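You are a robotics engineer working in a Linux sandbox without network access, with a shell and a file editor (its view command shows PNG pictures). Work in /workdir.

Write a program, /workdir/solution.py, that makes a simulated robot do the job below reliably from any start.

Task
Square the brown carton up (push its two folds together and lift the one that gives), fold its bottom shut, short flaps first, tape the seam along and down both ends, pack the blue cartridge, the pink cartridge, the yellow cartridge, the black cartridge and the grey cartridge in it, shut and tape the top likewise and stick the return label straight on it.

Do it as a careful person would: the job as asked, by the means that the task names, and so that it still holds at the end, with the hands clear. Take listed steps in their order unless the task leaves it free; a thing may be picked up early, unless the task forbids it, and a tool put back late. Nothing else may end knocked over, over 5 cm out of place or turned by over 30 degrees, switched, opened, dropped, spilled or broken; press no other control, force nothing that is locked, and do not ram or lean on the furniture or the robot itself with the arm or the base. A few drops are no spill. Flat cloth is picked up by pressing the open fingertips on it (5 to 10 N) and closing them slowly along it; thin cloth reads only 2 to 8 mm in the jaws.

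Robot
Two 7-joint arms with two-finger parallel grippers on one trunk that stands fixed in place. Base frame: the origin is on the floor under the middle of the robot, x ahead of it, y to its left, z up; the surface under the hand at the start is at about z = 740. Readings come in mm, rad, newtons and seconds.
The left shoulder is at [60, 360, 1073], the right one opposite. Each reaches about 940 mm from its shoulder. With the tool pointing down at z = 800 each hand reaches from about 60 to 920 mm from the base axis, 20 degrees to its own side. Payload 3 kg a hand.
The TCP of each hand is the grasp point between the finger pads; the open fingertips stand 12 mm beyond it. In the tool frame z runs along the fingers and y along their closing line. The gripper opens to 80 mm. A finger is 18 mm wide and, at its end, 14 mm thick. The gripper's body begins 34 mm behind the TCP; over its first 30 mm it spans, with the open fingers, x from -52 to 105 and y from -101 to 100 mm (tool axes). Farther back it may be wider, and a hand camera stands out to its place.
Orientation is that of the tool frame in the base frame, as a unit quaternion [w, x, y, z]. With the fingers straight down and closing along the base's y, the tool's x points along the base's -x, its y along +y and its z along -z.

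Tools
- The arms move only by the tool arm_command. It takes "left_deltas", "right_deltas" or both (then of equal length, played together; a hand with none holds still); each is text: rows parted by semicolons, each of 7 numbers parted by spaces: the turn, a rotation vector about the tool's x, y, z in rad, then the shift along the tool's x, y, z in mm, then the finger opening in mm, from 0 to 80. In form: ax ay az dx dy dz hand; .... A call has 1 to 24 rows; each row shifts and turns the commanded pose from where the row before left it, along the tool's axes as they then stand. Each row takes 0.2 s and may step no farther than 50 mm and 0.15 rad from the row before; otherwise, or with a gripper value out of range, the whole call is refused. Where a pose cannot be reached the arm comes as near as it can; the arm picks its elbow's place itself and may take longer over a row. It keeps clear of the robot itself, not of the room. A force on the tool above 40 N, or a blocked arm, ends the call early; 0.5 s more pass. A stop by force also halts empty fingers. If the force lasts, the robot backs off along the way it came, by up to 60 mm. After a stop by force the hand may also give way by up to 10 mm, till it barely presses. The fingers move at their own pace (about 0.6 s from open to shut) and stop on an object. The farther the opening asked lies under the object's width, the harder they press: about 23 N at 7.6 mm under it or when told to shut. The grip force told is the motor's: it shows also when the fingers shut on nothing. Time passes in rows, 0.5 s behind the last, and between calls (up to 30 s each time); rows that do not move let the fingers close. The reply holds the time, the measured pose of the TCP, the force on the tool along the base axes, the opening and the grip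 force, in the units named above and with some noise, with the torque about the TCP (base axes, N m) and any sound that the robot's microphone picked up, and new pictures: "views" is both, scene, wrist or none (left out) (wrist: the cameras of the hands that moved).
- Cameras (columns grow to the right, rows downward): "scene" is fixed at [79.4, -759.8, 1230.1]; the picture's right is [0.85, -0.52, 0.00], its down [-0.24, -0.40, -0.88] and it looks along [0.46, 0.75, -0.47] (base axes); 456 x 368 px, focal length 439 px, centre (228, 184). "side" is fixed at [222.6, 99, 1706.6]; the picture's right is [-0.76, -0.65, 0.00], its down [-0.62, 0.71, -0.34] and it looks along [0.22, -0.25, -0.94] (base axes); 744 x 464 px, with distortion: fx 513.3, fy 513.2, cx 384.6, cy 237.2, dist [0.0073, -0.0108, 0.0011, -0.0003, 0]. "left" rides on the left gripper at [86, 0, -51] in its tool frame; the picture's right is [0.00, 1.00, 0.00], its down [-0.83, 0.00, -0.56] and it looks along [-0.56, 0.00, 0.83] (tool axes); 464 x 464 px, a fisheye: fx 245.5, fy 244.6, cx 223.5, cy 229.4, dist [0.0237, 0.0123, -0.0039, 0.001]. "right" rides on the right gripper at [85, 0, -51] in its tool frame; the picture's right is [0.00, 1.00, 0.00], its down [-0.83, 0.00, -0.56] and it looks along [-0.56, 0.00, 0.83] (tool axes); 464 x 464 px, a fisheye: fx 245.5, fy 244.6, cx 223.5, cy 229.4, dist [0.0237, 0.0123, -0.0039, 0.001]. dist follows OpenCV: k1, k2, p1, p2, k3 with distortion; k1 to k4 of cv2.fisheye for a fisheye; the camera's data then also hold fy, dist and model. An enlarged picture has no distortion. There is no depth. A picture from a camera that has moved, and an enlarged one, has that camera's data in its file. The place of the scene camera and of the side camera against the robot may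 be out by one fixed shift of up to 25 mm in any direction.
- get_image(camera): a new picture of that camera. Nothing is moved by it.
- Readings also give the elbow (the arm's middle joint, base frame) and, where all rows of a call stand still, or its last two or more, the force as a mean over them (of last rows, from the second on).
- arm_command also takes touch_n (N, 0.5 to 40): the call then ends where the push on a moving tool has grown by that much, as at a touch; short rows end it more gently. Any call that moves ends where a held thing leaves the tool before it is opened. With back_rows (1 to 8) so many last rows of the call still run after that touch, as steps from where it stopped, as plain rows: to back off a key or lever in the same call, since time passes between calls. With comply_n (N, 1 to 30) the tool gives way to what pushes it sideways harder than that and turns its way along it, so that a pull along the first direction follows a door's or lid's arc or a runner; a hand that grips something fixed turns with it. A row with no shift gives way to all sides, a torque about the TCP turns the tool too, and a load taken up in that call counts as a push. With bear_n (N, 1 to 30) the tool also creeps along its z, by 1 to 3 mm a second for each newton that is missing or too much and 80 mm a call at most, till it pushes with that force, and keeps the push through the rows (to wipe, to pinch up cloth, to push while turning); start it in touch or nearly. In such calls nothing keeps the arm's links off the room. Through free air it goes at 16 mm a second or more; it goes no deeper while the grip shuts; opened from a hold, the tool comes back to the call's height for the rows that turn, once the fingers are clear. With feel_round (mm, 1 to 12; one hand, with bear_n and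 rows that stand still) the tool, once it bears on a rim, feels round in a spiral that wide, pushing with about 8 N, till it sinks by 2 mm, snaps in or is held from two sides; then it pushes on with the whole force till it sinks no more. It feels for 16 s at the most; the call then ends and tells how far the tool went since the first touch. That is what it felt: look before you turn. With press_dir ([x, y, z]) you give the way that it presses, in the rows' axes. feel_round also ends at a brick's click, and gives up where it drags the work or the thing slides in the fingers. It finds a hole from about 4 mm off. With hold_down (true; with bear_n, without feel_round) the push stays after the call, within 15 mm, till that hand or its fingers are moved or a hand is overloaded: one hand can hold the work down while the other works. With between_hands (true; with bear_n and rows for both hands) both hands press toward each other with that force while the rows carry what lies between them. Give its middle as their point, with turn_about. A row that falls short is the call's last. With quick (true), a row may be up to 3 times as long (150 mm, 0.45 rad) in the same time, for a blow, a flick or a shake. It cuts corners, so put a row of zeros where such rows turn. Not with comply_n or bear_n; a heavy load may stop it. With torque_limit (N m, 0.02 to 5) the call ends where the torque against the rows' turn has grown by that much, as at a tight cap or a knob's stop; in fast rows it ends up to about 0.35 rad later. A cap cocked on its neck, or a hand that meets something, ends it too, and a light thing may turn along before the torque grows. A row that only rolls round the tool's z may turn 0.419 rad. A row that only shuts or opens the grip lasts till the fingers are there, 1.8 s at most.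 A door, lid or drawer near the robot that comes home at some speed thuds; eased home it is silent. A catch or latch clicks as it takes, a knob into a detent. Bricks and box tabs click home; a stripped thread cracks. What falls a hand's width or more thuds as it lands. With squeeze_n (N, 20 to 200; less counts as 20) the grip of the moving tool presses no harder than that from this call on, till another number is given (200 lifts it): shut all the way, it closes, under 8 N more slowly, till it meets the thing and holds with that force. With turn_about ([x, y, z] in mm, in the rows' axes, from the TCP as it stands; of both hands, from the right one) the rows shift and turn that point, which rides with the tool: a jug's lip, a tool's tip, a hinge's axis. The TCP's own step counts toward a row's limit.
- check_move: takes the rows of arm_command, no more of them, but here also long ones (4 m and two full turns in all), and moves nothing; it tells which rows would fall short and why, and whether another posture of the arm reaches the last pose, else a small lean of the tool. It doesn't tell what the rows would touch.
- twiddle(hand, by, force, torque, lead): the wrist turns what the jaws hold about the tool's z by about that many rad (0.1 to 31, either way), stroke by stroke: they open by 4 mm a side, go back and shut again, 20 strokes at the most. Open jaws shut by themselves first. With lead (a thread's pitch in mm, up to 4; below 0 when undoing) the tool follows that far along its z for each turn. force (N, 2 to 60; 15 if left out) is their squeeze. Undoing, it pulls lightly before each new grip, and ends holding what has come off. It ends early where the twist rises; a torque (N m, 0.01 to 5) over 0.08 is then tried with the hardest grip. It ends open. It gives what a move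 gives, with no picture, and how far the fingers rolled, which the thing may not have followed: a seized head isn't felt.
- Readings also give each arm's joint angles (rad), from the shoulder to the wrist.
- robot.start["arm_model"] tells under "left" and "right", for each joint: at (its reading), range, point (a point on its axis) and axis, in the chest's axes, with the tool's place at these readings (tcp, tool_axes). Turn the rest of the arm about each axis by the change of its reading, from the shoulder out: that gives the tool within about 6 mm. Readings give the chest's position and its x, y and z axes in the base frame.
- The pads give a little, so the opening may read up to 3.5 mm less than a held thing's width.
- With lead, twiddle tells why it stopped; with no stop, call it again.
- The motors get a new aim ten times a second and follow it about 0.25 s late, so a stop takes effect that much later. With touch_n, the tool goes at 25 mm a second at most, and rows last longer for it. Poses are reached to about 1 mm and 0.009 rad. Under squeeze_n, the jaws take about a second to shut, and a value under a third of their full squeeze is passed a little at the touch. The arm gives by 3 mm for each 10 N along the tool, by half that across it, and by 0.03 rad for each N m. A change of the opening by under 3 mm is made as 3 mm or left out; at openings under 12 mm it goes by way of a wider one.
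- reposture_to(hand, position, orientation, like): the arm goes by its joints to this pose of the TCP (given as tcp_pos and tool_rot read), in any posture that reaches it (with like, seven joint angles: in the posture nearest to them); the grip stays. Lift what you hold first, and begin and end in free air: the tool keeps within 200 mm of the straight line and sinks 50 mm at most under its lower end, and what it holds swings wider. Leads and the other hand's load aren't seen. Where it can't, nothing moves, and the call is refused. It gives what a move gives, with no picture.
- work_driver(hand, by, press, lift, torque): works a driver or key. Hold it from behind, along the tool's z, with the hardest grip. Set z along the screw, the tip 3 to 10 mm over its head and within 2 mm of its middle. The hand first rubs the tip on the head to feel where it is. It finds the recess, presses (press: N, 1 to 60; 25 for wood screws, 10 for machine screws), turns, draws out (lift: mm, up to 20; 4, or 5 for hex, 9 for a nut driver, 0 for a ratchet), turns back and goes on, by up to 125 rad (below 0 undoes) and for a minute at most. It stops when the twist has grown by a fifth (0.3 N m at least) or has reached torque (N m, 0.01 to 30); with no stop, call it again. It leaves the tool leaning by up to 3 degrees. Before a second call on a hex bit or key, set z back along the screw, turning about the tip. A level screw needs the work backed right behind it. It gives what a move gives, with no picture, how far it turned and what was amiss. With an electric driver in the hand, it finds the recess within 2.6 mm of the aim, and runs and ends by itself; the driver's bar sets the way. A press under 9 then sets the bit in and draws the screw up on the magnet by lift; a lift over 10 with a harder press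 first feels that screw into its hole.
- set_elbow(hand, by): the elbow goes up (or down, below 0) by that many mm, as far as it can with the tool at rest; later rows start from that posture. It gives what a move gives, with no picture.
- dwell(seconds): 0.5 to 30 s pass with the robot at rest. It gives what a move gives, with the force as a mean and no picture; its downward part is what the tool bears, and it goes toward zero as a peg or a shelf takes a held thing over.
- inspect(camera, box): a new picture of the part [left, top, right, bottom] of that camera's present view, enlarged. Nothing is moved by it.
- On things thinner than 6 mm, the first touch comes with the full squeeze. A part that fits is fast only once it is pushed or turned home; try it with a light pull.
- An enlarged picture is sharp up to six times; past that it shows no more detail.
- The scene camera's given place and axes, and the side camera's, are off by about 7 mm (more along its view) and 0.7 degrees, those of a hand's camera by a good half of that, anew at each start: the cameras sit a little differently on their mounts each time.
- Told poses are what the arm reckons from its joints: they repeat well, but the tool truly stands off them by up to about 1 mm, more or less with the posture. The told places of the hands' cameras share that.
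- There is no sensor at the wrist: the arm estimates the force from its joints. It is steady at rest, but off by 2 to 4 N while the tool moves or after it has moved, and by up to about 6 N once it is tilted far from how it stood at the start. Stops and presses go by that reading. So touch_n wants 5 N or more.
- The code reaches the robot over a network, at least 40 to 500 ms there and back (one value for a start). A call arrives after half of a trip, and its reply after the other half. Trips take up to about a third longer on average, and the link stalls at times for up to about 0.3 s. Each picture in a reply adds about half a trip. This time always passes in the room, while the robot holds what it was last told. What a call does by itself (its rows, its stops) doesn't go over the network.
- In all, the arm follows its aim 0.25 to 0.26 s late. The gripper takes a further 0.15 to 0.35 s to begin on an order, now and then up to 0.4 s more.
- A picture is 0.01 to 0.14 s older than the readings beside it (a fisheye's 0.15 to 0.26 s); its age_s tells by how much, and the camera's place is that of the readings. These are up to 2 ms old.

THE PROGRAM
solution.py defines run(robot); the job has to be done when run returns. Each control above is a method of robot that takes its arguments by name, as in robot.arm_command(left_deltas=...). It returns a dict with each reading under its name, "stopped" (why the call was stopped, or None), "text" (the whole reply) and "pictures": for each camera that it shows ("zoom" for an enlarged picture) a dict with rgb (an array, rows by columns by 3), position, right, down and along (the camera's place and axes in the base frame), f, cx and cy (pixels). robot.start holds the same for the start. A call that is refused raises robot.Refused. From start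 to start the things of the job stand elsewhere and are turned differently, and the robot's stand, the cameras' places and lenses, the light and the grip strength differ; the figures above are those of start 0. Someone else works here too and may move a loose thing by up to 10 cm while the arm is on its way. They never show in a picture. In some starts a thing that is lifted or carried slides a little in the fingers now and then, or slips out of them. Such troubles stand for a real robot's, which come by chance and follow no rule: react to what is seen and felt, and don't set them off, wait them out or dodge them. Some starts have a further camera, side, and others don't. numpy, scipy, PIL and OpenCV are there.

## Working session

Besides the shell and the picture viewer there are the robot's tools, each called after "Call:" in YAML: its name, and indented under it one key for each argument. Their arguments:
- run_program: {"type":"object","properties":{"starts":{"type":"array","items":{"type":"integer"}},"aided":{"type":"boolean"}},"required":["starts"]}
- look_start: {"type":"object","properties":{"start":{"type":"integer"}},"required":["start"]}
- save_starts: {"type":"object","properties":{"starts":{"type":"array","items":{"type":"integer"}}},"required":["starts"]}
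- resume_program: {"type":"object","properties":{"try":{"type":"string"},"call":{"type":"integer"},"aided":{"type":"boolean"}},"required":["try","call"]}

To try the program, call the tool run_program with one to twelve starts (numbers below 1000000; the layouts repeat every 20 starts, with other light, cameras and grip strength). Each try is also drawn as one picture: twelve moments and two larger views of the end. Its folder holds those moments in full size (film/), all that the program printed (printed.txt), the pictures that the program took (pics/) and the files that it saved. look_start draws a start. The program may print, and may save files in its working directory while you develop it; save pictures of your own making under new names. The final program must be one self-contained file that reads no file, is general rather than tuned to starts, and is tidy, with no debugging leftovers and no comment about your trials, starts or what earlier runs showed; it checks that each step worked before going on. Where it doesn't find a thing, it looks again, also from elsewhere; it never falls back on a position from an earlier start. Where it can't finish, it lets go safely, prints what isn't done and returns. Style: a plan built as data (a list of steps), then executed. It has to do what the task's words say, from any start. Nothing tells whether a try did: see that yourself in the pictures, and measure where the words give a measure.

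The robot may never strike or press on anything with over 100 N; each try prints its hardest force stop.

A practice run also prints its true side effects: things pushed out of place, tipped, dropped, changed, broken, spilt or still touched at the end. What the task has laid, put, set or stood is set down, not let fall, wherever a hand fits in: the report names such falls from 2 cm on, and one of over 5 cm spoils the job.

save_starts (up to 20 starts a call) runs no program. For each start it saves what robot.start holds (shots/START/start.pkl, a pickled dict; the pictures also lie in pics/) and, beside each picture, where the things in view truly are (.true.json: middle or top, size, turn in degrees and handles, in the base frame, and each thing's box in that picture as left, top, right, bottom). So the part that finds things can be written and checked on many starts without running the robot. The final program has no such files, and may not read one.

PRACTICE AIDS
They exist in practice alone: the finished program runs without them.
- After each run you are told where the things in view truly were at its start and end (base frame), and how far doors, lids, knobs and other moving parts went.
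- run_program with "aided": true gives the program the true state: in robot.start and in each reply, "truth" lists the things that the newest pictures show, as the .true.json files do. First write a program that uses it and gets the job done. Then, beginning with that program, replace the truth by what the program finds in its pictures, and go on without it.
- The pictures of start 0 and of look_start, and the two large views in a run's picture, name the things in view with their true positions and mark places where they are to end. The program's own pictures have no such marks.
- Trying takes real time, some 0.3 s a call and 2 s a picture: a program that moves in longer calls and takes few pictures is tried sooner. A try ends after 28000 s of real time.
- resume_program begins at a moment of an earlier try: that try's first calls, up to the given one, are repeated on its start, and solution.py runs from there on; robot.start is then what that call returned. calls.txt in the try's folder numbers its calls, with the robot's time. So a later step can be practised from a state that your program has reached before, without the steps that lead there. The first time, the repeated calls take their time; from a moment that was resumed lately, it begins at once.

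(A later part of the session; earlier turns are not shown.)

```bash
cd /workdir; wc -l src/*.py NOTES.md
```

```text
  158 src/a_base.py
  213 src/b_arms.py
  503 src/c_eyes.py
  154 src/d_poses.py
  396 src/e_job.py
   28 src/f_run.py
   17 src/t_truth.py
  111 src/z_dev.py
   55 NOTES.md
 1635 total
```

```bash
cd /workdir; cat src/a_base.py src/b_arms.py
```

```text
"""Square up a flat carton, tape its bottom, pack five cartridges, tape its top and label it.

Lengths are in mm, angles in degrees and forces in N, all in the robot's base frame.
"""
import itertools
from collections import Counter, namedtuple

import cv2
import numpy as np
from scipy.optimize import least_squares
from scipy.spatial.transform import Rotation

# ------------------------------------------------------------------ sizes

TABLE = 740.0
SAFE = TABLE + 330                  # a hand at this height clears everything on the table
LENGTH, WIDTH, DEPTH = 220.0, 150.0, 102.0      # the carton between its creases
CARD, FLAP = 3.5, 75.0              # thickness of the card, length of a flap
RIM_INVERTED = TABLE + FLAP + DEPTH     # creases of the upper long flaps, bottom up
RIM_UPRIGHT = TABLE + CARD + DEPTH - 2      # the same, standing on its shut bottom
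SHORT_DROP = 4.0                    # the short flaps are creased this much lower
CARTRIDGE = np.array([84.0, 24.0, 40.0])
CARTRIDGE_TOP = TABLE + 44          # as it stands in the tray
CHIP = 31.0                         # its gold chip lies this far from the middle of its top
LABEL = np.array([100.0, 64.0])
LABEL_HEIGHT = TABLE + 75           # of the label in its feeder
TIP = 12.0                          # the fingertips stand this far beyond the TCP
FINGER = 14.0                       # thickness of a fingertip
WRIST = 210.0, 88.0                 # the wrist's middle lies this far behind the TCP and off the tool's axis
REACH = 700.0                       # from the shoulder to the wrist's middle
CAMERA = np.array([86.0, 0.0, -51.0])       # in the tool frame
CAMERA_TILT = 34.0                  # its view leans this far from the fingers toward the tool's -x
COLOURS = ('blue', 'pink', 'yellow', 'black', 'grey')
ATTEMPTS = 4                        # at any one step
HANDS = ('left', 'right')
SIDE = {'left': -1, 'right': 1}
PARKED = {'left': np.array([480, 400, SAFE + 20]), 'right': np.array([400, -650, SAFE + 20])}
X, Y, Z = np.eye(3)


class Trouble(Exception):
    """A step did not work."""


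def require(condition, complaint):
    if not condition:
        raise Trouble(complaint)


# ------------------------------------------------------------------ geometry

def sin(angle):
    return np.sin(np.radians(angle))


def cos(angle):
    return np.cos(np.radians(angle))


def wrap(angle, period=360):
    return (angle + period / 2) % period - period / 2


def unit(vector):
    return np.asarray(vector, float) / np.linalg.norm(vector)


def heading(yaw):
    return np.array([cos(yaw), sin(yaw), 0.0])


def yaw_of(vector):
    return np.degrees(np.arctan2(vector[1], vector[0]))


def turn(axis, angle):
    return Rotation.from_rotvec(unit(axis) * np.radians(angle)).as_matrix()


def rotation_vector(matrix):
    return Rotation.from_matrix(matrix).as_rotvec()


def axes(z, x):
    """Orientation with the given z axis and its x axis as near to x as can be."""
    z = unit(z)
    y = unit(np.cross(z, x))
    return np.column_stack([np.cross(y, z), y, z])


def leaning(toward, tilt, x):
    """Orientation of a hand that points down and leans its wrist toward a direction."""
    return axes(-Z * cos(tilt) - toward * sin(tilt), x)


def sweep(start, end, step):
    return np.linspace(start, end, int(np.ceil(abs(end - start) / step)) + 1)


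class Place(namedtuple('Place', 'x y yaw')):
    """A place on the table with its axes: u along the yaw and w to the left of it."""

    @property
    def u(self):
        return heading(self.yaw)

    @property
    def w(self):
        return heading(self.yaw + 90)

    def at(self, u=0.0, w=0.0, z=0.0):
        return np.array([self.x, self.y, z]) + self.u * u + self.w * w

    def shifted(self, u=0.0, w=0.0, yaw=0.0):
        return Place(*self.at(u, w)[:2], self.yaw + yaw)

    def toward(self, other, share):
        return Place(*(a + (b - a) * share for a, b in zip(self, other)))

    def distance(self, other):
        return np.hypot(self.x - other.x, self.y - other.y)

    def near(self, other, distance, angle):
        return self.distance(other) < distance and abs(wrap(self.yaw - other.yaw)) < angle


class Pose(namedtuple('Pose', 'p R grip')):
    """Position, orientation and opening of a hand."""

    def moved(self, shift):
        return self._replace(p=self.p + shift)

    def raised(self, height):
        return self.moved(Z * max(0.0, height - self.p[2]))

    def opened(self, grip):
        return self._replace(grip=grip)

    def point(self, local):
        return self.p + self.R @ local


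def pose_with(local, point, R, grip):
    """The pose that puts a point given in the tool frame on a point in the room."""
    return Pose(point - R @ np.asarray(local, float), R, grip)


def tips_on(point, R, grip, normal):
    """The pose in which both fingertips touch a surface with their edges on both sides of a point."""
    edge = -8 * np.clip(normal @ R[:, 0] / 0.15, -1, 1)
    return pose_with((edge, 0, TIP - 1), point, R, grip)


def by_hand(pairs):
    """Turn a list of {hand: pose} into {hand: list of poses}."""
    return {hand: [pair[hand] for pair in pairs] for hand in pairs[0]}


# ------------------------------------------------------------------ arms

class Kinematics:
    """Chooses postures of one arm that stay away from its joint limits."""

    def __init__(self, model, chest):
        self.rest = np.array(model['at'])
        self.points = np.array(model['point']) + chest
        self.axes = np.array([unit(axis) for axis in model['axis']])
        self.tcp = np.array(model['tcp']) + chest
        self.tool = np.array(model['tool_axes']).T
        self.low, self.high = np.array(model['range']).T
        self.skew = np.array([np.cross(np.eye(3), axis) for axis in self.axes])

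    def forward(self, q):
        """Tool position and orientation, joint points and joint axes for a stack of postures."""
        angle = (q - self.rest)[..., None, None]
        turns = np.eye(3) + np.sin(angle) * self.skew + (1 - np.cos(angle)) * (self.skew @ self.skew)
        R, shift, points, directions = np.tile(np.eye(3), (len(q), 1, 1)), np.zeros((len(q), 3)), [], []
        for i, point in enumerate(self.points):
            points.append(R @ point + shift)
            directions.append(R @ self.axes[i])
            R = R @ turns[:, i]
            shift = points[-1] - R @ point
        return R @ self.tcp + shift, R @ self.tool, np.stack(points, 1), np.stack(directions, 1)

    def strain(self, q):
        """How awkward the postures are, and the gradient of that."""
        near = np.maximum(0, 0.6 - (q - self.low)) - np.maximum(0, 0.6 - (self.high - q))
        gradient = -6 * near
        gradient[:, 2] += 0.4 * q[:, 2]
        return 3 * (near ** 2).sum(1) + 0.2 * q[:, 2] ** 2, gradient

    def solve(self, pose, q, rounds):
        for k in range(rounds):
            p, R, points, directions = self.forward(q)
            error = np.c_[(pose.p - p) / 300, rotation_vector(pose.R @ R.transpose(0, 2, 1))]
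            Jt = np.concatenate([np.cross(directions, p[:, None] - points) / 300, directions], 2)
            J = Jt.transpose(0, 2, 1)
            inverse = Jt @ np.linalg.inv(J @ Jt + 1e-3 * np.eye(6))
            step = inverse @ error[..., None]
            if k < rounds - 4:
                step -= 0.25 * (np.eye(7) - inverse @ J) @ self.strain(q)[1][..., None]
            step = step[..., 0]
            step *= np.minimum(1, 0.4 / (np.abs(step).max(1, keepdims=True) + 1e-9))
            q = np.clip(q + step, self.low + 0.02, self.high - 0.02)
        return q, self.strain(q)[0] + 100 * np.linalg.norm(error, axis=1)

    def posture(self, poses):
        """The best posture in which to begin a path, and the worst strain along the path."""
        wrist = poses[0].point(-200 * Z) - self.points[0]
        swing = np.arctan2(wrist[1], wrist[0]) * self.axes[0, 2]
        seeds = [[swing, 0.3, 0, 2, bend, 1.2, roll] for bend in (-1.3, 0, 1.3) for roll in (-2.6, -0.8, 1.0)]
        first, worst = self.solve(poses[0], np.array(seeds), 40)
        q = first
        for pose in poses[1:]:
            q, strain = self.solve(pose, q, 16)
            worst = np.maximum(worst, strain)
        return first[worst.argmin()], worst.min()


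class Arms:
    """Moves the hands through poses and keeps track of what they were told."""

    def __init__(self, robot):
        self.robot = robot
        self.reading = robot.start
        chest = np.array(robot.start['chest position'], float)
        self.kinematics = {hand: Kinematics(robot.start['arm_model'][hand], chest) for hand in HANDS}
        self.aim = {hand: self.pose(hand) for hand in HANDS}

    def pose(self, hand):
        quaternion = np.roll(self.reading[hand + '_tool_rot'], -1)
        return Pose(np.array(self.reading[hand + '_tcp_pos'], float),
                    Rotation.from_quat(quaternion).as_matrix(), self.width(hand))

    def width(self, hand):
        return float(np.clip(self.reading[hand + '_grip_width'], 0, 80))

    def force(self, hand):
        return np.array(self.reading[hand + '_wrist_force'], float)

    def shoulder(self, hand):
        return self.kinematics[hand].points[0]

    def strain(self, **paths):
        return max(self.kinematics[hand].posture(path)[1] for hand, path in paths.items())

    def rows(self, paths, step, swing):
        """Cut the paths into rows of equal count for all hands."""
        rows = {hand: [] for hand in paths}
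        now = {hand: self.aim[hand] for hand in paths}
        for goals in zip(*paths.values()):
            goals = dict(zip(paths, goals))
            turns = {hand: rotation_vector(now[hand].R.T @ goals[hand].R) for hand in paths}
            count = int(np.ceil(max(max(np.linalg.norm(goals[hand].p - now[hand].p) / step,
                                        np.linalg.norm(turns[hand]) / swing, 1) for hand in paths)))
            for hand, goal in goals.items():
                R, part = now[hand].R, turns[hand] / count
                for _ in range(count):
                    rows[hand].append([*part, *R.T @ (goal.p - now[hand].p) / count, goal.grip])
                    R = R @ Rotation.from_rotvec(part).as_matrix()
            now = goals
        return rows

    def move(self, step=40, swing=0.14, hold=0, touch=None, **paths):
        """Move one hand or both through poses. With touch, tell whether they met something."""
        paths = {hand: [path] if isinstance(path, Pose) else list(path) for hand, path in paths.items()}
        rows = self.rows(paths, step, swing)
        for hand, path in paths.items():
            rows[hand] += [[0] * 6 + [path[-1].grip]] * hold
        options = {'touch_n': touch} if touch else {}
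        for i in range(0, len(rows[hand]), 24):
            text = {hand + '_deltas': ';'.join(' '.join('%.5f' % v for v in row) for row in rows[hand][i:i + 24])
                    for hand in paths}
            self.reading = self.robot.arm_command(views='none', **text, **options)
            if self.reading['stopped']:
                for hand in HANDS:
                    grip = rows[hand][i][-1] if hand in paths else self.aim[hand].grip
                    self.aim[hand] = self.pose(hand).opened(grip)
                require(touch and 'as much as was asked' in self.reading['stopped'], self.reading['stopped'])
                return True
        for hand, path in paths.items():
            self.aim[hand] = path[-1]
        for hand in paths:
            self.check_arrival(hand)
        return False

    def check_arrival(self, hand):
        pose, aim = self.pose(hand), self.aim[hand]
        give = np.linalg.norm(self.force(hand))
        if (np.linalg.norm(pose.p - aim.p) > 6 + 0.5 * give
                or np.linalg.norm(rotation_vector(pose.R.T @ aim.R)) > 0.08 + 0.003 * give):
            self.aim[hand] = pose.opened(aim.grip)
            raise Trouble('the %s hand fell short of its pose' % hand)

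    def shift(self, shift, *hands, **options):
        return self.move(**{hand: self.aim[hand].moved(shift) for hand in hands}, **options)

    def wait(self, seconds):
        self.reading = self.robot.dwell(seconds=seconds)

    def grip(self, hand, opening):
        self.move(**{hand: self.aim[hand].opened(opening)}, hold=4)
        return self.width(hand)

    def within_reach(self, hand, pose):
        """The pose, drawn toward the shoulder as far as it has to be for the arm to reach it with ease."""
        for _ in range(40):
            arm = pose.point(-WRIST[0] * Z) - self.shoulder(hand)
            along = arm @ pose.R[:, 2]
            if np.hypot(along, np.sqrt(arm @ arm - along ** 2) - WRIST[1]) < REACH:
                break
            pose = pose.moved(-5 * unit(arm * [1, 1, 0]))
        return pose

    def climb(self, hand, pose, height):
        """The way up from a pose to a height."""
        return [self.within_reach(hand, pose.raised(z)) for z in np.linspace(pose.p[2], height, 5)[1:]]

    def rise(self, *hands, height=SAFE):
        low = {hand: self.climb(hand, self.aim[hand], height) for hand in hands if self.aim[hand].p[2] < height - 1}
        if low:
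            self.move(**low, step=48)

    def swing_to(self, hand, pose, posture):
        """Go by the joints to a pose, in a posture like the given one. Tell whether there is a way."""
        quaternion = np.roll(Rotation.from_matrix(pose.R).as_quat(), 1)
        grip = self.aim[hand].grip
        try:
            self.reading = self.robot.reposture_to(hand=hand, position=pose.p.tolist(),
                                                   orientation=quaternion.tolist(), like=posture.tolist())
        except self.robot.Refused:
            return False
        if self.reading['stopped']:
            self.aim[hand] = self.pose(hand).opened(grip)
            raise Trouble(self.reading['stopped'])
        self.aim[hand] = pose.opened(grip)
        self.check_arrival(hand)
        return True

    def travel(self, hand, pose, then):
        """Swing to a pose in a posture that suits the poses that follow; break a wide swing halfway."""
        kinematics = self.kinematics[hand]
        posture, _ = kinematics.posture([pose, *then[::max(1, len(then) // 8)], then[-1]])
        halfway = (posture + self.reading[hand + '_joint angles']) / 2
        p, R = (part[0] for part in kinematics.forward(halfway[None])[:2])
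        middle = (self.aim[hand].p + pose.p) / 2
        if np.linalg.norm(p - middle) > 160 or p[2] < min(self.aim[hand].p[2], pose.p[2]) - 35:
            self.swing_to(hand, self.within_reach(hand, Pose(p + (middle - p) / 3, R, 0).raised(middle[2])), halfway)
        return self.swing_to(hand, pose, posture)

    def bring(self, height=SAFE, **paths):
        """Bring the hands through free air to the beginnings of their paths, but no lower than height."""
        self.rise(*paths, height=height)
        goals = {hand: self.within_reach(hand, path[0].raised(height)) for hand, path in paths.items()}
        waiting = list(paths)
        for aside in (0, 0, 80, 80, 160, 160):
            waiting = [hand for hand in waiting
                       if not self.travel(hand, goals[hand].moved(-SIDE[hand] * aside * Y), paths[hand])]
        require(not waiting, 'there is no way for the %s hand' % ' and the '.join(waiting))
        if any(np.linalg.norm(self.aim[hand].p - goal.p) > 1 for hand, goal in goals.items()):
            self.move(**goals)

    def approach(self, height=SAFE, **paths):
        """Bring the hands over the beginnings of their paths and down onto them."""
        self.bring(height, **paths)
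        self.move(**{hand: self.climb(hand, path[0], height)[-2::-1] + path[:1] for hand, path in paths.items()},
                  step=30, hold=1)

    def park(self, *hands):
        homes = {hand: Pose(PARKED[hand], axes(-Z, -X), self.aim[hand].grip) for hand in hands}
        self.bring(**{hand: [home] for hand, home in homes.items() if np.linalg.norm(self.aim[hand].p - home.p) > 1})
```

```bash
cd /workdir; cat src/c_eyes.py
```

```text
# ------------------------------------------------------------------ pictures

OPEN_TIPS = np.array([[3.8, -42.9, 0.0], [3.8, 42.9, 0.0]])    # their middles in the tool frame


class View:
    """A picture of a hand's fisheye camera, with the camera's mounting error and colour cast taken out."""

    def __init__(self, picture, opening=80, mount=np.zeros(6), white=np.ones(3)):
        self.picture, self.opening = picture, opening
        self.rgb = picture['rgb'].astype(np.float32) / np.float32(white)
        self.focal = np.array([picture['f'], picture.get('fy', picture['f'])])
        self.centre = np.array([picture['cx'], picture['cy']])
        self.told = np.column_stack([picture['right'], picture['down'], picture['along']])
        self.remount(mount)

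    def remount(self, mount):
        self.p = self.picture['position'] + self.told @ mount[:3]
        self.R = self.told @ Rotation.from_rotvec(np.radians(mount[3:])).as_matrix()

    def bent(self, angle):
        return angle * np.polyval([*self.picture['dist'][::-1], 1], angle ** 2)

    def pixels(self, points):
        local = (points - self.p) @ self.R
        radius = np.linalg.norm(local[..., :2], axis=-1, keepdims=True) + 1e-9
        return self.centre + self.focal * local[..., :2] / radius * self.bent(np.arctan2(radius, local[..., 2:]))

    def directions(self, pixels):
        """Lines of sight in the camera's own axes."""
        offset = (pixels - self.centre) / self.focal
        radius = np.linalg.norm(offset, axis=1, keepdims=True) + 1e-9
        angles = np.linspace(0, 1.5, 300)
        angle = np.interp(radius, self.bent(angles), angles)
        return np.c_[offset / radius * np.sin(angle), np.cos(angle)]

    def clear(self, pixels):
        """Which pixels show the room, not the rim of the lens or the fingers."""
        across, down = np.moveaxis((pixels - self.centre) / self.focal, -1, 0)
        inside = (pixels > 1).all(-1) & (pixels < np.array(self.rgb.shape[1::-1]) - 2).all(-1)
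        between = (np.abs(across) < self.opening / 200 - 0.14) & (down < 0.55)
        return inside & (np.hypot(across, down) < 1.04) & (between | (down < 0.25))

    def sample(self, points):
        pixels = self.pixels(points).astype(np.float32)
        return cv2.remap(self.rgb, pixels, None, cv2.INTER_LINEAR), self.clear(pixels)

    def features(self):
        grey = cv2.resize(cv2.cvtColor(self.picture['rgb'], cv2.COLOR_RGB2GRAY), None, fx=2, fy=2,
                          interpolation=cv2.INTER_CUBIC)
        points, descriptors = cv2.SIFT_create(1500, contrastThreshold=0.02).detectAndCompute(grey, None)
        pixels = np.array([point.pt for point in points]) / 2 - 0.375
        keep = self.clear(pixels)
        return self.directions(pixels[keep]), descriptors[keep]


def soft(value, low, high):
    return np.clip((value - low) / (high - low), 0, 1)


def fingertips(views):
    """Lines of sight to the two open fingertips, which are black in all views of their hand."""
    light = np.max([view.rgb.mean(-1) / np.percentile(view.rgb.mean(-1), 90) for view in views], 0)
    pixels = np.indices(light.shape)[::-1].reshape(2, -1).T
    across, down = ((pixels - views[0].centre) / views[0].focal).T
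    weights = [soft(light.ravel(), 0.55, 0.4) * (np.hypot(across - side, down - 0.39) < 0.2) for side in (-0.44, 0.44)]
    return views[0].directions(np.array([weight @ pixels / weight.sum() for weight in weights]))


def find_mounts(views, poses):
    """How each hand's camera really sits: lines of sight to the same spot have to meet.

    The views of each hand end with one that was taken in the given pose of that hand.
    """
    features = [(view, *view.features()) for hand in HANDS for view in views[hand]]
    pairs = []
    for (first, rays, looks), (second, other_rays, other_looks) in itertools.combinations(features, 2):
        matches = cv2.BFMatcher().knnMatch(looks, other_looks, k=2)
        a, b = np.array([(m.queryIdx, m.trainIdx) for m, n in matches if m.distance < 0.75 * n.distance]
                        + [(0, 0)]).T
        pairs.append((first, second, rays[a], other_rays[b]))
    tips = {hand: fingertips(views[hand]) for hand in HANDS}

    def misses(mounts):
        for hand, mount in zip(HANDS, mounts.reshape(2, 6)):
            for view in views[hand]:
                view.remount(mount)
        errors = []
        for first, second, a, b in pairs:
            base, a, b = unit(second.p - first.p), a @ first.R.T, b @ second.R.T
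            errors.append(np.cross(a, b) @ base / np.sqrt(2.01 - (a @ base) ** 2 - (b @ base) ** 2))
        return np.degrees(np.concatenate(errors))

    def errors(mounts):
        spots = misses(mounts)[good] / noise
        own = [np.cross(views[hand][-1].R @ ray, poses[hand].point(tip) - views[hand][-1].p) / 0.18
               for hand in HANDS for ray, tip in zip(tips[hand], OPEN_TIPS)]
        return np.r_[spots / np.sqrt(1 + np.abs(spots)), np.ravel(own), mounts / spread]

    spread, mounts = np.tile([3, 3, 5, 0.35, 0.35, 0.35], 2), np.zeros(12)
    for noise in (0.5, 0.2, 0.1, 0.08):
        good = np.abs(misses(mounts)) < 4 * noise
        mounts = least_squares(errors, mounts, x_scale=spread).x
    return dict(zip(HANDS, mounts.reshape(2, 6)))


def shares(rgb):
    return np.moveaxis(rgb / (rgb.sum(-1, keepdims=True) + 0.02), -1, 0)


def hue(rgb):
    """Runs from 0 for red to 1 for yellow."""
    r, g, b = shares(rgb)
    return (g - b) / np.maximum(r - b, 0.01)


def brown(rgb):
    r, _, b = shares(rgb)
    return soft(r - b, 0.04, 0.19) * soft(np.abs(hue(rgb) - 0.56), 0.25, 0.15)


def gold(rgb):
    r, g, b = shares(rgb)
    return soft(np.minimum(r, g) - b, 0.02, 0.2)


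def green(rgb):
    r, g, b = shares(rgb)
    return soft(g - r, 0.02, 0.11) * soft(g - b, -0.01, 0.01)


def navy(rgb):
    r, _, b = shares(rgb)
    return soft(b - r, 0.02, 0.06) * soft(rgb.mean(-1), 0.55, 0.35)


def white_of(view):
    """The colour of the bare table below a camera."""
    rgb, clear = view.sample(grid(Place(view.p[0] + 40, view.p[1], 0), TABLE, 180, 4))
    rgb, light = rgb[clear], rgb[clear].sum(1)
    return np.median(rgb[(light > np.percentile(light, 60)) & (np.ptp(rgb, axis=1) < 0.12 * light)], 0)


def grid(place, z, half, mm):
    """Points of a level square about a place; rows run along its u and columns along its w."""
    steps = np.arange(-int(half / mm), int(half / mm) + 1) * mm
    return place.at(z=z) + steps[:, None, None] * place.u + steps[None, :, None] * place.w


class Chart:
    """Where a view shows one colour, cast onto a level plane."""

    def __init__(self, view, colour, place, z, half, mm):
        points = grid(place._replace(yaw=0), z, half, mm)
        rgb, clear = view.sample(points)
        self.view, self.p, self.R, self.corner, self.mm = view, view.p, view.R, points[0, 0], mm
        self.clear = clear.astype(np.float32)
        self.mask = colour(rgb) * self.clear

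    def draw(self, solids):
        """The outline that convex solids would have in this chart."""
        canvas = np.zeros(np.multiply(self.mask.shape, 3), np.uint8)
        for corners in solids:
            rays = (corners - self.view.p) @ self.view.R @ self.R.T
            hits = self.p + rays * (self.corner[2] - self.p[2]) / np.minimum(rays[:, 2:], -1)
            outline = np.int32(((hits - self.corner)[:, 1::-1] / self.mm * 3 + 1) * 16)
            cv2.fillConvexPoly(canvas, cv2.convexHull(outline), 255, shift=4)
        return cv2.resize(canvas, self.mask.shape, interpolation=cv2.INTER_AREA) * self.clear / 255

    def misfit(self, solids, blur):
        stride = max(1, int(blur / self.mm))
        errors = cv2.GaussianBlur(self.draw(solids) - self.mask, None, blur / self.mm)
        return errors[::stride, ::stride].ravel() * stride * self.mm

    def agreement(self, solids):
        """The part of the outline that has the colour inside it and not outside it."""
        drawn, ring = self.draw(solids), np.ones((2 * int(7 / self.mm) + 1,) * 2, np.uint8)
        inner, outer = drawn - cv2.erode(drawn, ring), (cv2.dilate(drawn, ring) - drawn) * self.clear
        return (inner * self.mask).sum() / (inner.sum() + 1) - (outer * self.mask).sum() / (outer.sum() + 1)


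def search(charts, shape, centre, yaws):
    """The place near the charts' centre at which a shape covers their colour best."""
    best = -np.inf, centre
    for yaw in yaws:
        score = 0
        for chart in charts:
            drawn = chart.draw(shape(centre._replace(yaw=yaw)))
            pattern = 2 * drawn - cv2.dilate(drawn, np.ones((2 * int(15 / chart.mm) + 1,) * 2, np.uint8))
            score = score + cv2.filter2D(chart.mask - 0.4 * chart.clear, -1, pattern, borderType=cv2.BORDER_CONSTANT)
        spot = np.unravel_index(score.argmax(), score.shape)
        if score[spot] > best[0]:
            best = score[spot], Place(*(chart.corner[:2] + np.multiply(spot, chart.mm)), yaw)
    return best[1]


def fit(charts, shape, guess, spread, blurs=(12, 6, 3, 1.5)):
    """Adjust the numbers that describe a shape till its outlines match the charts."""
    guess, spread = np.array(guess, float), np.array(spread, float)

    def errors(values, blur):
        solids = shape(values)
        return np.concatenate([chart.misfit(solids, blur) for chart in charts] + [(values - guess) / spread])

    values = guess
    for blur in blurs:
        for _ in range(4):
            steps = np.diag(np.minimum(spread / 3, max(1, blur / 3)))
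            slopes = np.array([(errors(values + step, blur) - errors(values - step, blur)) / (2 * step.max())
                               for step in steps])
            change = -np.linalg.solve(slopes @ slopes.T, slopes @ errors(values, blur))
            values = values + change / max(1, np.abs(change).max() / (3 * blur))
            if np.abs(change).max() < blur / 8:
                break
    return values


def rectangles(view, centre, reach, size, z, mm, yaws, chip=False):
    """Level rectangles of a size that have an edge on every side, as (contrast, place), the clearest first."""
    length, width = np.int32(np.round(np.divide(size, 2 * mm)))
    step, found = max(1, round(2 / mm)), []
    for yaw in yaws:
        points = grid(centre._replace(yaw=yaw), z, reach + size[0] / 2 + 5, mm)
        rgb, clear = view.sample(points)
        image, cues = np.log(rgb + 0.05), []
        for axis, half, other in ((0, length, width), (1, width, length)):
            jump = (np.roll(image, step, axis) - np.roll(image, -step, axis)) * clear[..., None]
            along = 2 * int(other * 0.85) + 1
            edge = np.linalg.norm(cv2.blur(jump, (along, step | 1) if axis == 0 else (step | 1, along)), axis=-1)
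            cues += [np.roll(edge, half, axis), np.roll(edge, -half, axis)]
        score = len(cues) / sum(1 / (cue + 0.01) for cue in cues)
        if chip:
            golden, offset = cv2.GaussianBlur(gold(rgb), None, 3 / mm), round(CHIP / mm)
            score *= np.maximum(np.roll(golden, offset, 0), np.roll(golden, -offset, 0)) + 0.1
        score *= np.linalg.norm(points - centre.at(z=z), axis=-1) <= reach
        peaks = (score == cv2.dilate(score, np.ones((2 * width + 1,) * 2, np.uint8))) & (score > 0.1)
        found += [(value, Place(*point[:2], yaw)) for value, point in zip(score[peaks], points[peaks])]
    distinct = []
    for contrast, place in sorted(found, reverse=True):
        if all(place.distance(other) > size[1] * 0.9 for _, other in distinct):
            distinct.append((contrast, place))
    return distinct


def colour_of(view, place, z, size):
    """The usual colour within a level rectangle, and how much it varies."""
    u, w = np.meshgrid(*(np.linspace(-0.36, 0.36, 11) * extent for extent in size))
    rgb = view.sample(place.at(z=z) + u[..., None] * place.u + w[..., None] * place.w)[0].reshape(-1, 3)
    usual = np.median(rgb, 0)
    return usual, np.percentile(np.abs(np.log((rgb + 0.2) / (usual + 0.2))).max(1), 60)


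def colour_name(rgb):
    r, g, b = shares(rgb)
    if max(r, g, b) - min(r, g, b) < 0.12:
        return 'grey' if rgb.mean() > 0.45 else 'black'
    if b > g > r and b - r > 0.2:
        return 'blue'
    if r > b > g:
        return 'pink'
    return 'yellow' if g - b > 0.2 and r - g < 0.12 else None


def cartridges(view, centre, reach, mm, yaws):
    """The cartridges that stand about a place, by their colour."""
    found = {}
    for _, place in rectangles(view, centre, reach, CARTRIDGE[:2], CARTRIDGE_TOP, mm, yaws, chip=True):
        colour, variation = colour_of(view, place, CARTRIDGE_TOP, CARTRIDGE[:2])
        if variation < 0.12:
            found.setdefault(colour_name(colour), place)
    return found


def table_edge(view, near):
    """The place on the table's front edge that is level with a place on it."""
    best = None
    for yaw in range(-12, 13):
        points = grid(Place(near.x - 200, near.y, yaw), TABLE, 400, 3)
        rgb, clear = view.sample(points)
        light = np.log(rgb.sum(-1) + 0.05)
        rise = np.percentile((np.roll(light, -2, 0) - np.roll(light, 2, 0)) * clear, 40, axis=1)
        middle = points[:, len(points) // 2]
        rise *= (middle[:, 0] > 150) & (middle[:, 0] < near.x - 80)
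        edges = np.flatnonzero((rise > 0.1) & (rise >= np.roll(rise, 1)) & (rise >= np.roll(rise, -1)))
        for row in edges[-1:]:
            option = round(middle[row, 0] / 30) + rise[row], Place(*middle[row, :2], yaw)
            best = max(best or option, option)
    require(best, "the table's edge is not to be seen")
    return best[1]


# ------------------------------------------------------------------ shapes of the things

def solid(origin, *edges):
    """The corners of a block that three edges span."""
    return origin + np.array(list(itertools.product((0, 1), repeat=3))) @ np.array(edges)


def block(place, length, width, low, high):
    return solid(place.at(-length / 2, -width / 2, low), place.u * length, place.w * width, Z * (high - low))


class Carton(namedtuple('Carton', 'place rim shear near right far left')):
    """The carton with the angle between its walls and the inward angles of its upper flaps.

    It stands with the creases of those flaps at the height rim, or, with no rim, lies with its front wall at place.
    """

    @property
    def middle(self):
        return self.place if self.rim else self.place.shifted(WIDTH / 2 * cos(self.shear))

    def centred(self, middle):
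        return self._replace(place=middle if self.rim else middle.shifted(-WIDTH / 2 * cos(self.shear)))

    def with_flaps(self, short=None, long=None):
        ends = {} if short is None else {'left': short, 'right': short}
        sides = {} if long is None else {'near': long, 'far': long}
        return self._replace(**ends, **sides)

    def numbers(self):
        return [*self.place, *self[2:7 if self.rim else 3]]

    def with_numbers(self, numbers):
        return Carton(Place(*numbers[:3]), self.rim, *numbers[3:], *self[len(numbers) - 1:])

    def shape(self):
        u = self.place.u
        across, up = (self.place.w, Z) if self.rim else (Z, self.place.w)
        slant = WIDTH * (u * cos(self.shear) + across * sin(self.shear))
        corner = self.place.at(z=self.rim - DEPTH / 2) - slant / 2 if self.rim else self.place.at(z=TABLE + CARD)
        corner = corner - u * LENGTH / 2
        solids = [solid(np.r_[corner[:2], TABLE], u * LENGTH, slant, Z)] if self.rim else []     # the shade within
        lower = 90 if self.rim == RIM_UPRIGHT else 0
        for edge, upper, drop in zip((u * LENGTH, slant, -u * LENGTH, -slant), self[3:], (0, SHORT_DROP) * 2):
            along = unit(edge)
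            inward = across * (along @ u) - u * (along @ across)
            solids.append(solid(corner - up * (DEPTH / 2 - drop), edge, -inward * CARD, up * (DEPTH - 2 * drop)))
            for end, angle in ((up, upper), (-up, lower)):
                solids.append(solid(corner + end * (DEPTH / 2 - drop) + along * 4, edge - along * 8,
                                    FLAP * (end * cos(angle) + inward * sin(angle)),
                                    CARD * (end * sin(angle) - inward * cos(angle))))
            corner = corner + edge
        return solids


def gun_shape(gun):
    hub = [gun.at(122 + 36.3 * cos(angle), 26.5 + 36.3 * sin(angle), TABLE + 54) for angle in range(0, 360, 15)]
    return [block(gun.shifted(-1.3, -0.4), 128, 21, TABLE + 18, TABLE + 43), np.array(hub)]


def feeder_shape(feeder):
    return [block(feeder, 120, 118, TABLE, LABEL_HEIGHT - 3)]


# ------------------------------------------------------------------ finding the things

def match_carton(views, guesses, spot):
    """How well the best of the guessed states of the carton can be made to fit the views, and that fit."""
    results = []
    for guess in guesses:
        level = guess.rim - 30 if guess.rim else TABLE + 8 + WIDTH / 2 * sin(guess.shear)
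        coarse, fine = ([Chart(view, brown, spot, level, 340, mm) for view in views] for mm in (5, 2))
        carton = guess.centred(search(coarse, lambda middle: guess.centred(middle).shape(),
                                      spot, guess.place.yaw + np.arange(-48, 49, 8)))
        spread = [50, 50, 20] + [6] * (len(carton.numbers()) - 3)
        for charts, blurs in ((coarse, (15, 7)), (fine, (3, 1.5))):
            carton = carton.with_numbers(fit(charts, lambda numbers: guess.with_numbers(numbers).shape(),
                                             carton.numbers(), spread, blurs))
        results.append((np.mean([chart.agreement(carton.shape()) for chart in fine]), carton))
    return max(results, key=lambda result: result[0])


def rough_place(views, colour, shape, centre, z, reach, yaws):
    return search([Chart(view, colour, centre, z, reach, 4) for view in views], shape, centre, yaws)


def match_gun(view, spot):
    gun = rough_place([view], green, gun_shape, spot, TABLE + 44, 320, range(-180, 180, 8))
    chart = Chart(view, green, gun.shifted(50), TABLE + 44, 170, 1)
    gun = Place(*fit([chart], lambda numbers: gun_shape(Place(*numbers)), gun, [50, 50, 20]))
    return gun if chart.agreement(gun_shape(gun)) > 0.6 else None


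def match_cartridge(colour, view, spot):
    place = cartridges(view, spot, 150, 1.5, range(-180, 0, 6)).get(colour)
    return place and cartridges(view, place, 8, 0.75, place.yaw + np.arange(-6, 6.1, 1.5)).get(colour)


def match_label(view, spot, z=LABEL_HEIGHT):
    for reach, mm, swings in ((120, 2, np.arange(-45, 46, 3)), (6, 0.5, np.arange(-3, 3.1, 0.5))):
        found = [place for _, place in rectangles(view, spot, reach, LABEL, z, mm, spot.yaw + swings)
                 if colour_name(colour_of(view, place, z, LABEL)[0]) == 'grey']
        if not found:
            return None
        spot = found[0]
    return spot


def contents(views, box):
    """The area in the middle of the open carton that is not bare card, in square cm."""
    points = grid(box, TABLE + 30, 60, 2)
    return np.mean([(brown(view.sample(points)[0]) < 0.5).sum() for view in views]) * 0.04


def tape_gaps(views, box, rim):
    """The stretches of the seam and of the end walls where the card shows no darker strip."""
    stretches = {'the seam at %d mm' % u: (box.at(u, 0, rim + CARD / 2), box.u, views.values())
                 for u in range(-99, 100, 22)}
    for hand, side in SIDE.items():
        for depth in (14, 32):
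            spot = box.at(side * (LENGTH / 2 + CARD), 0, rim + CARD - depth)
            stretches['the %s end %d mm down' % (hand, depth)] = spot, Z, [views[hand]]
    gaps = {}
    for name, (spot, along, seeing) in stretches.items():
        points = spot + np.linspace(-3, 3, 5)[:, None, None] * along + np.arange(-60, 61, 2)[None, :, None] * box.w
        r, _, b = shares(np.mean([view.sample(points)[0].mean(0) for view in seeing], 0))
        across = np.abs(np.arange(-60, 61, 2))
        gaps[name] = np.median((r - b)[(across > 5) & (across < 19)]) - np.median((r - b)[across > 32])
    return gaps


# ------------------------------------------------------------------ looking

def looking(place, back, height, dip=10):
    """An open hand whose camera looks along a place's yaw from behind and above it, and dip degrees over it."""
    tilt = np.degrees(np.arctan2(back, height)) + dip - CAMERA_TILT
    return pose_with(CAMERA, place.at(-back, 0, TABLE + height), leaning(-place.u, tilt, -place.u), 80)


def surroundings(place, step):
    """Where to look for a thing that is no longer at its place."""
    return [place] + [Place(place.x + x * step, place.y + y * step, place.yaw)
                      for x, y in ((0, -1), (0, 1), (1, 0), (-1, 0))]


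class Eyes:
    """Finds the things with the hands' cameras."""

    def __init__(self, robot, arms):
        self.robot, self.arms = robot, arms
        self.mounts = {hand: np.zeros(6) for hand in HANDS}
        self.whites = {hand: np.ones(3) for hand in HANDS}
        self.views = {}

    def view(self, hand):
        picture = self.robot.get_image(camera=hand)['pictures'][hand]
        return View(picture, self.arms.width(hand), self.mounts[hand], self.whites[hand])

    def look(self, **poses):
        self.arms.bring(**{hand: [pose] for hand, pose in poses.items()})
        self.arms.move(**{hand: self.arms.within_reach(hand, pose) for hand, pose in poses.items()})
        return {hand: self.view(hand) for hand in poses}

    def survey(self):
        """Look over the table from four sides, and learn from that how the cameras sit and see."""
        self.mounts = {hand: np.zeros(6) for hand in HANDS}
        self.whites = {hand: np.ones(3) for hand in HANDS}
        rounds = [self.look(left=looking(Place(600, 100, yaw), back, height, 0),
                            right=looking(Place(600, -300, yaw), back, height, 0))
                  for yaw, back, height in ((50, 280, 450), (0, 280, 500), (-50, 280, 450), (0, 20, 480))]
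        views = {hand: [pair[hand] for pair in rounds] for hand in HANDS}
        self.mounts = find_mounts(views, {hand: self.arms.pose(hand) for hand in HANDS})
        self.whites = {hand: white_of(views[hand][-1]) for hand in HANDS}
        return {hand: [View(view.picture, 80, self.mounts[hand], self.whites[hand]) for view in views[hand]]
                for hand in HANDS}

    def from_side(self, hand, spot):
        """A look across a spot from the hand's own side, as steep as the arm can reach."""
        for more in range(0, 300, 30):
            pose = looking(spot._replace(yaw=90 * SIDE[hand] - 15), 230 + more, 510 - more / 3)
            if self.arms.within_reach(hand, pose) is pose:
                break
        return pose

    def carton(self, guesses):
        """The carton, seen from its left and its right, in the one of the guessed states that fits best."""
        spots = surroundings(guesses[0].middle, 120)
        for _ in range(6):
            spot = spots.pop(0)
            self.views = self.look(**{hand: self.from_side(hand, spot) for hand in HANDS})
            agreement, carton = match_carton(self.views.values(), guesses, spot)
            if agreement > 0.45 and carton.middle.distance(spot) < 45:
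                return carton
            if agreement > 0.3 and carton.middle.distance(spot) >= 45:
                spots.insert(0, carton.middle)
            if not spots:
                break
        raise Trouble('the carton is not to be seen as it should be')

    def find(self, name, hand, guess, pose_for, match):
        """Hover over a thing till it is seen where it was expected; look round for it if it is gone."""
        spots = surroundings(guess, 100)
        for _ in range(8):
            require(spots, 'the %s is not to be seen' % name)
            spot = spots.pop(0)
            self.views = self.look(**{hand: pose_for(spot)})
            place = match(self.views[hand], spot)
            if place and place.near(spot, 15, 10):
                return place
            if place:
                spots.insert(0, place)
        raise Trouble('the %s does not stay in its place' % name)
```

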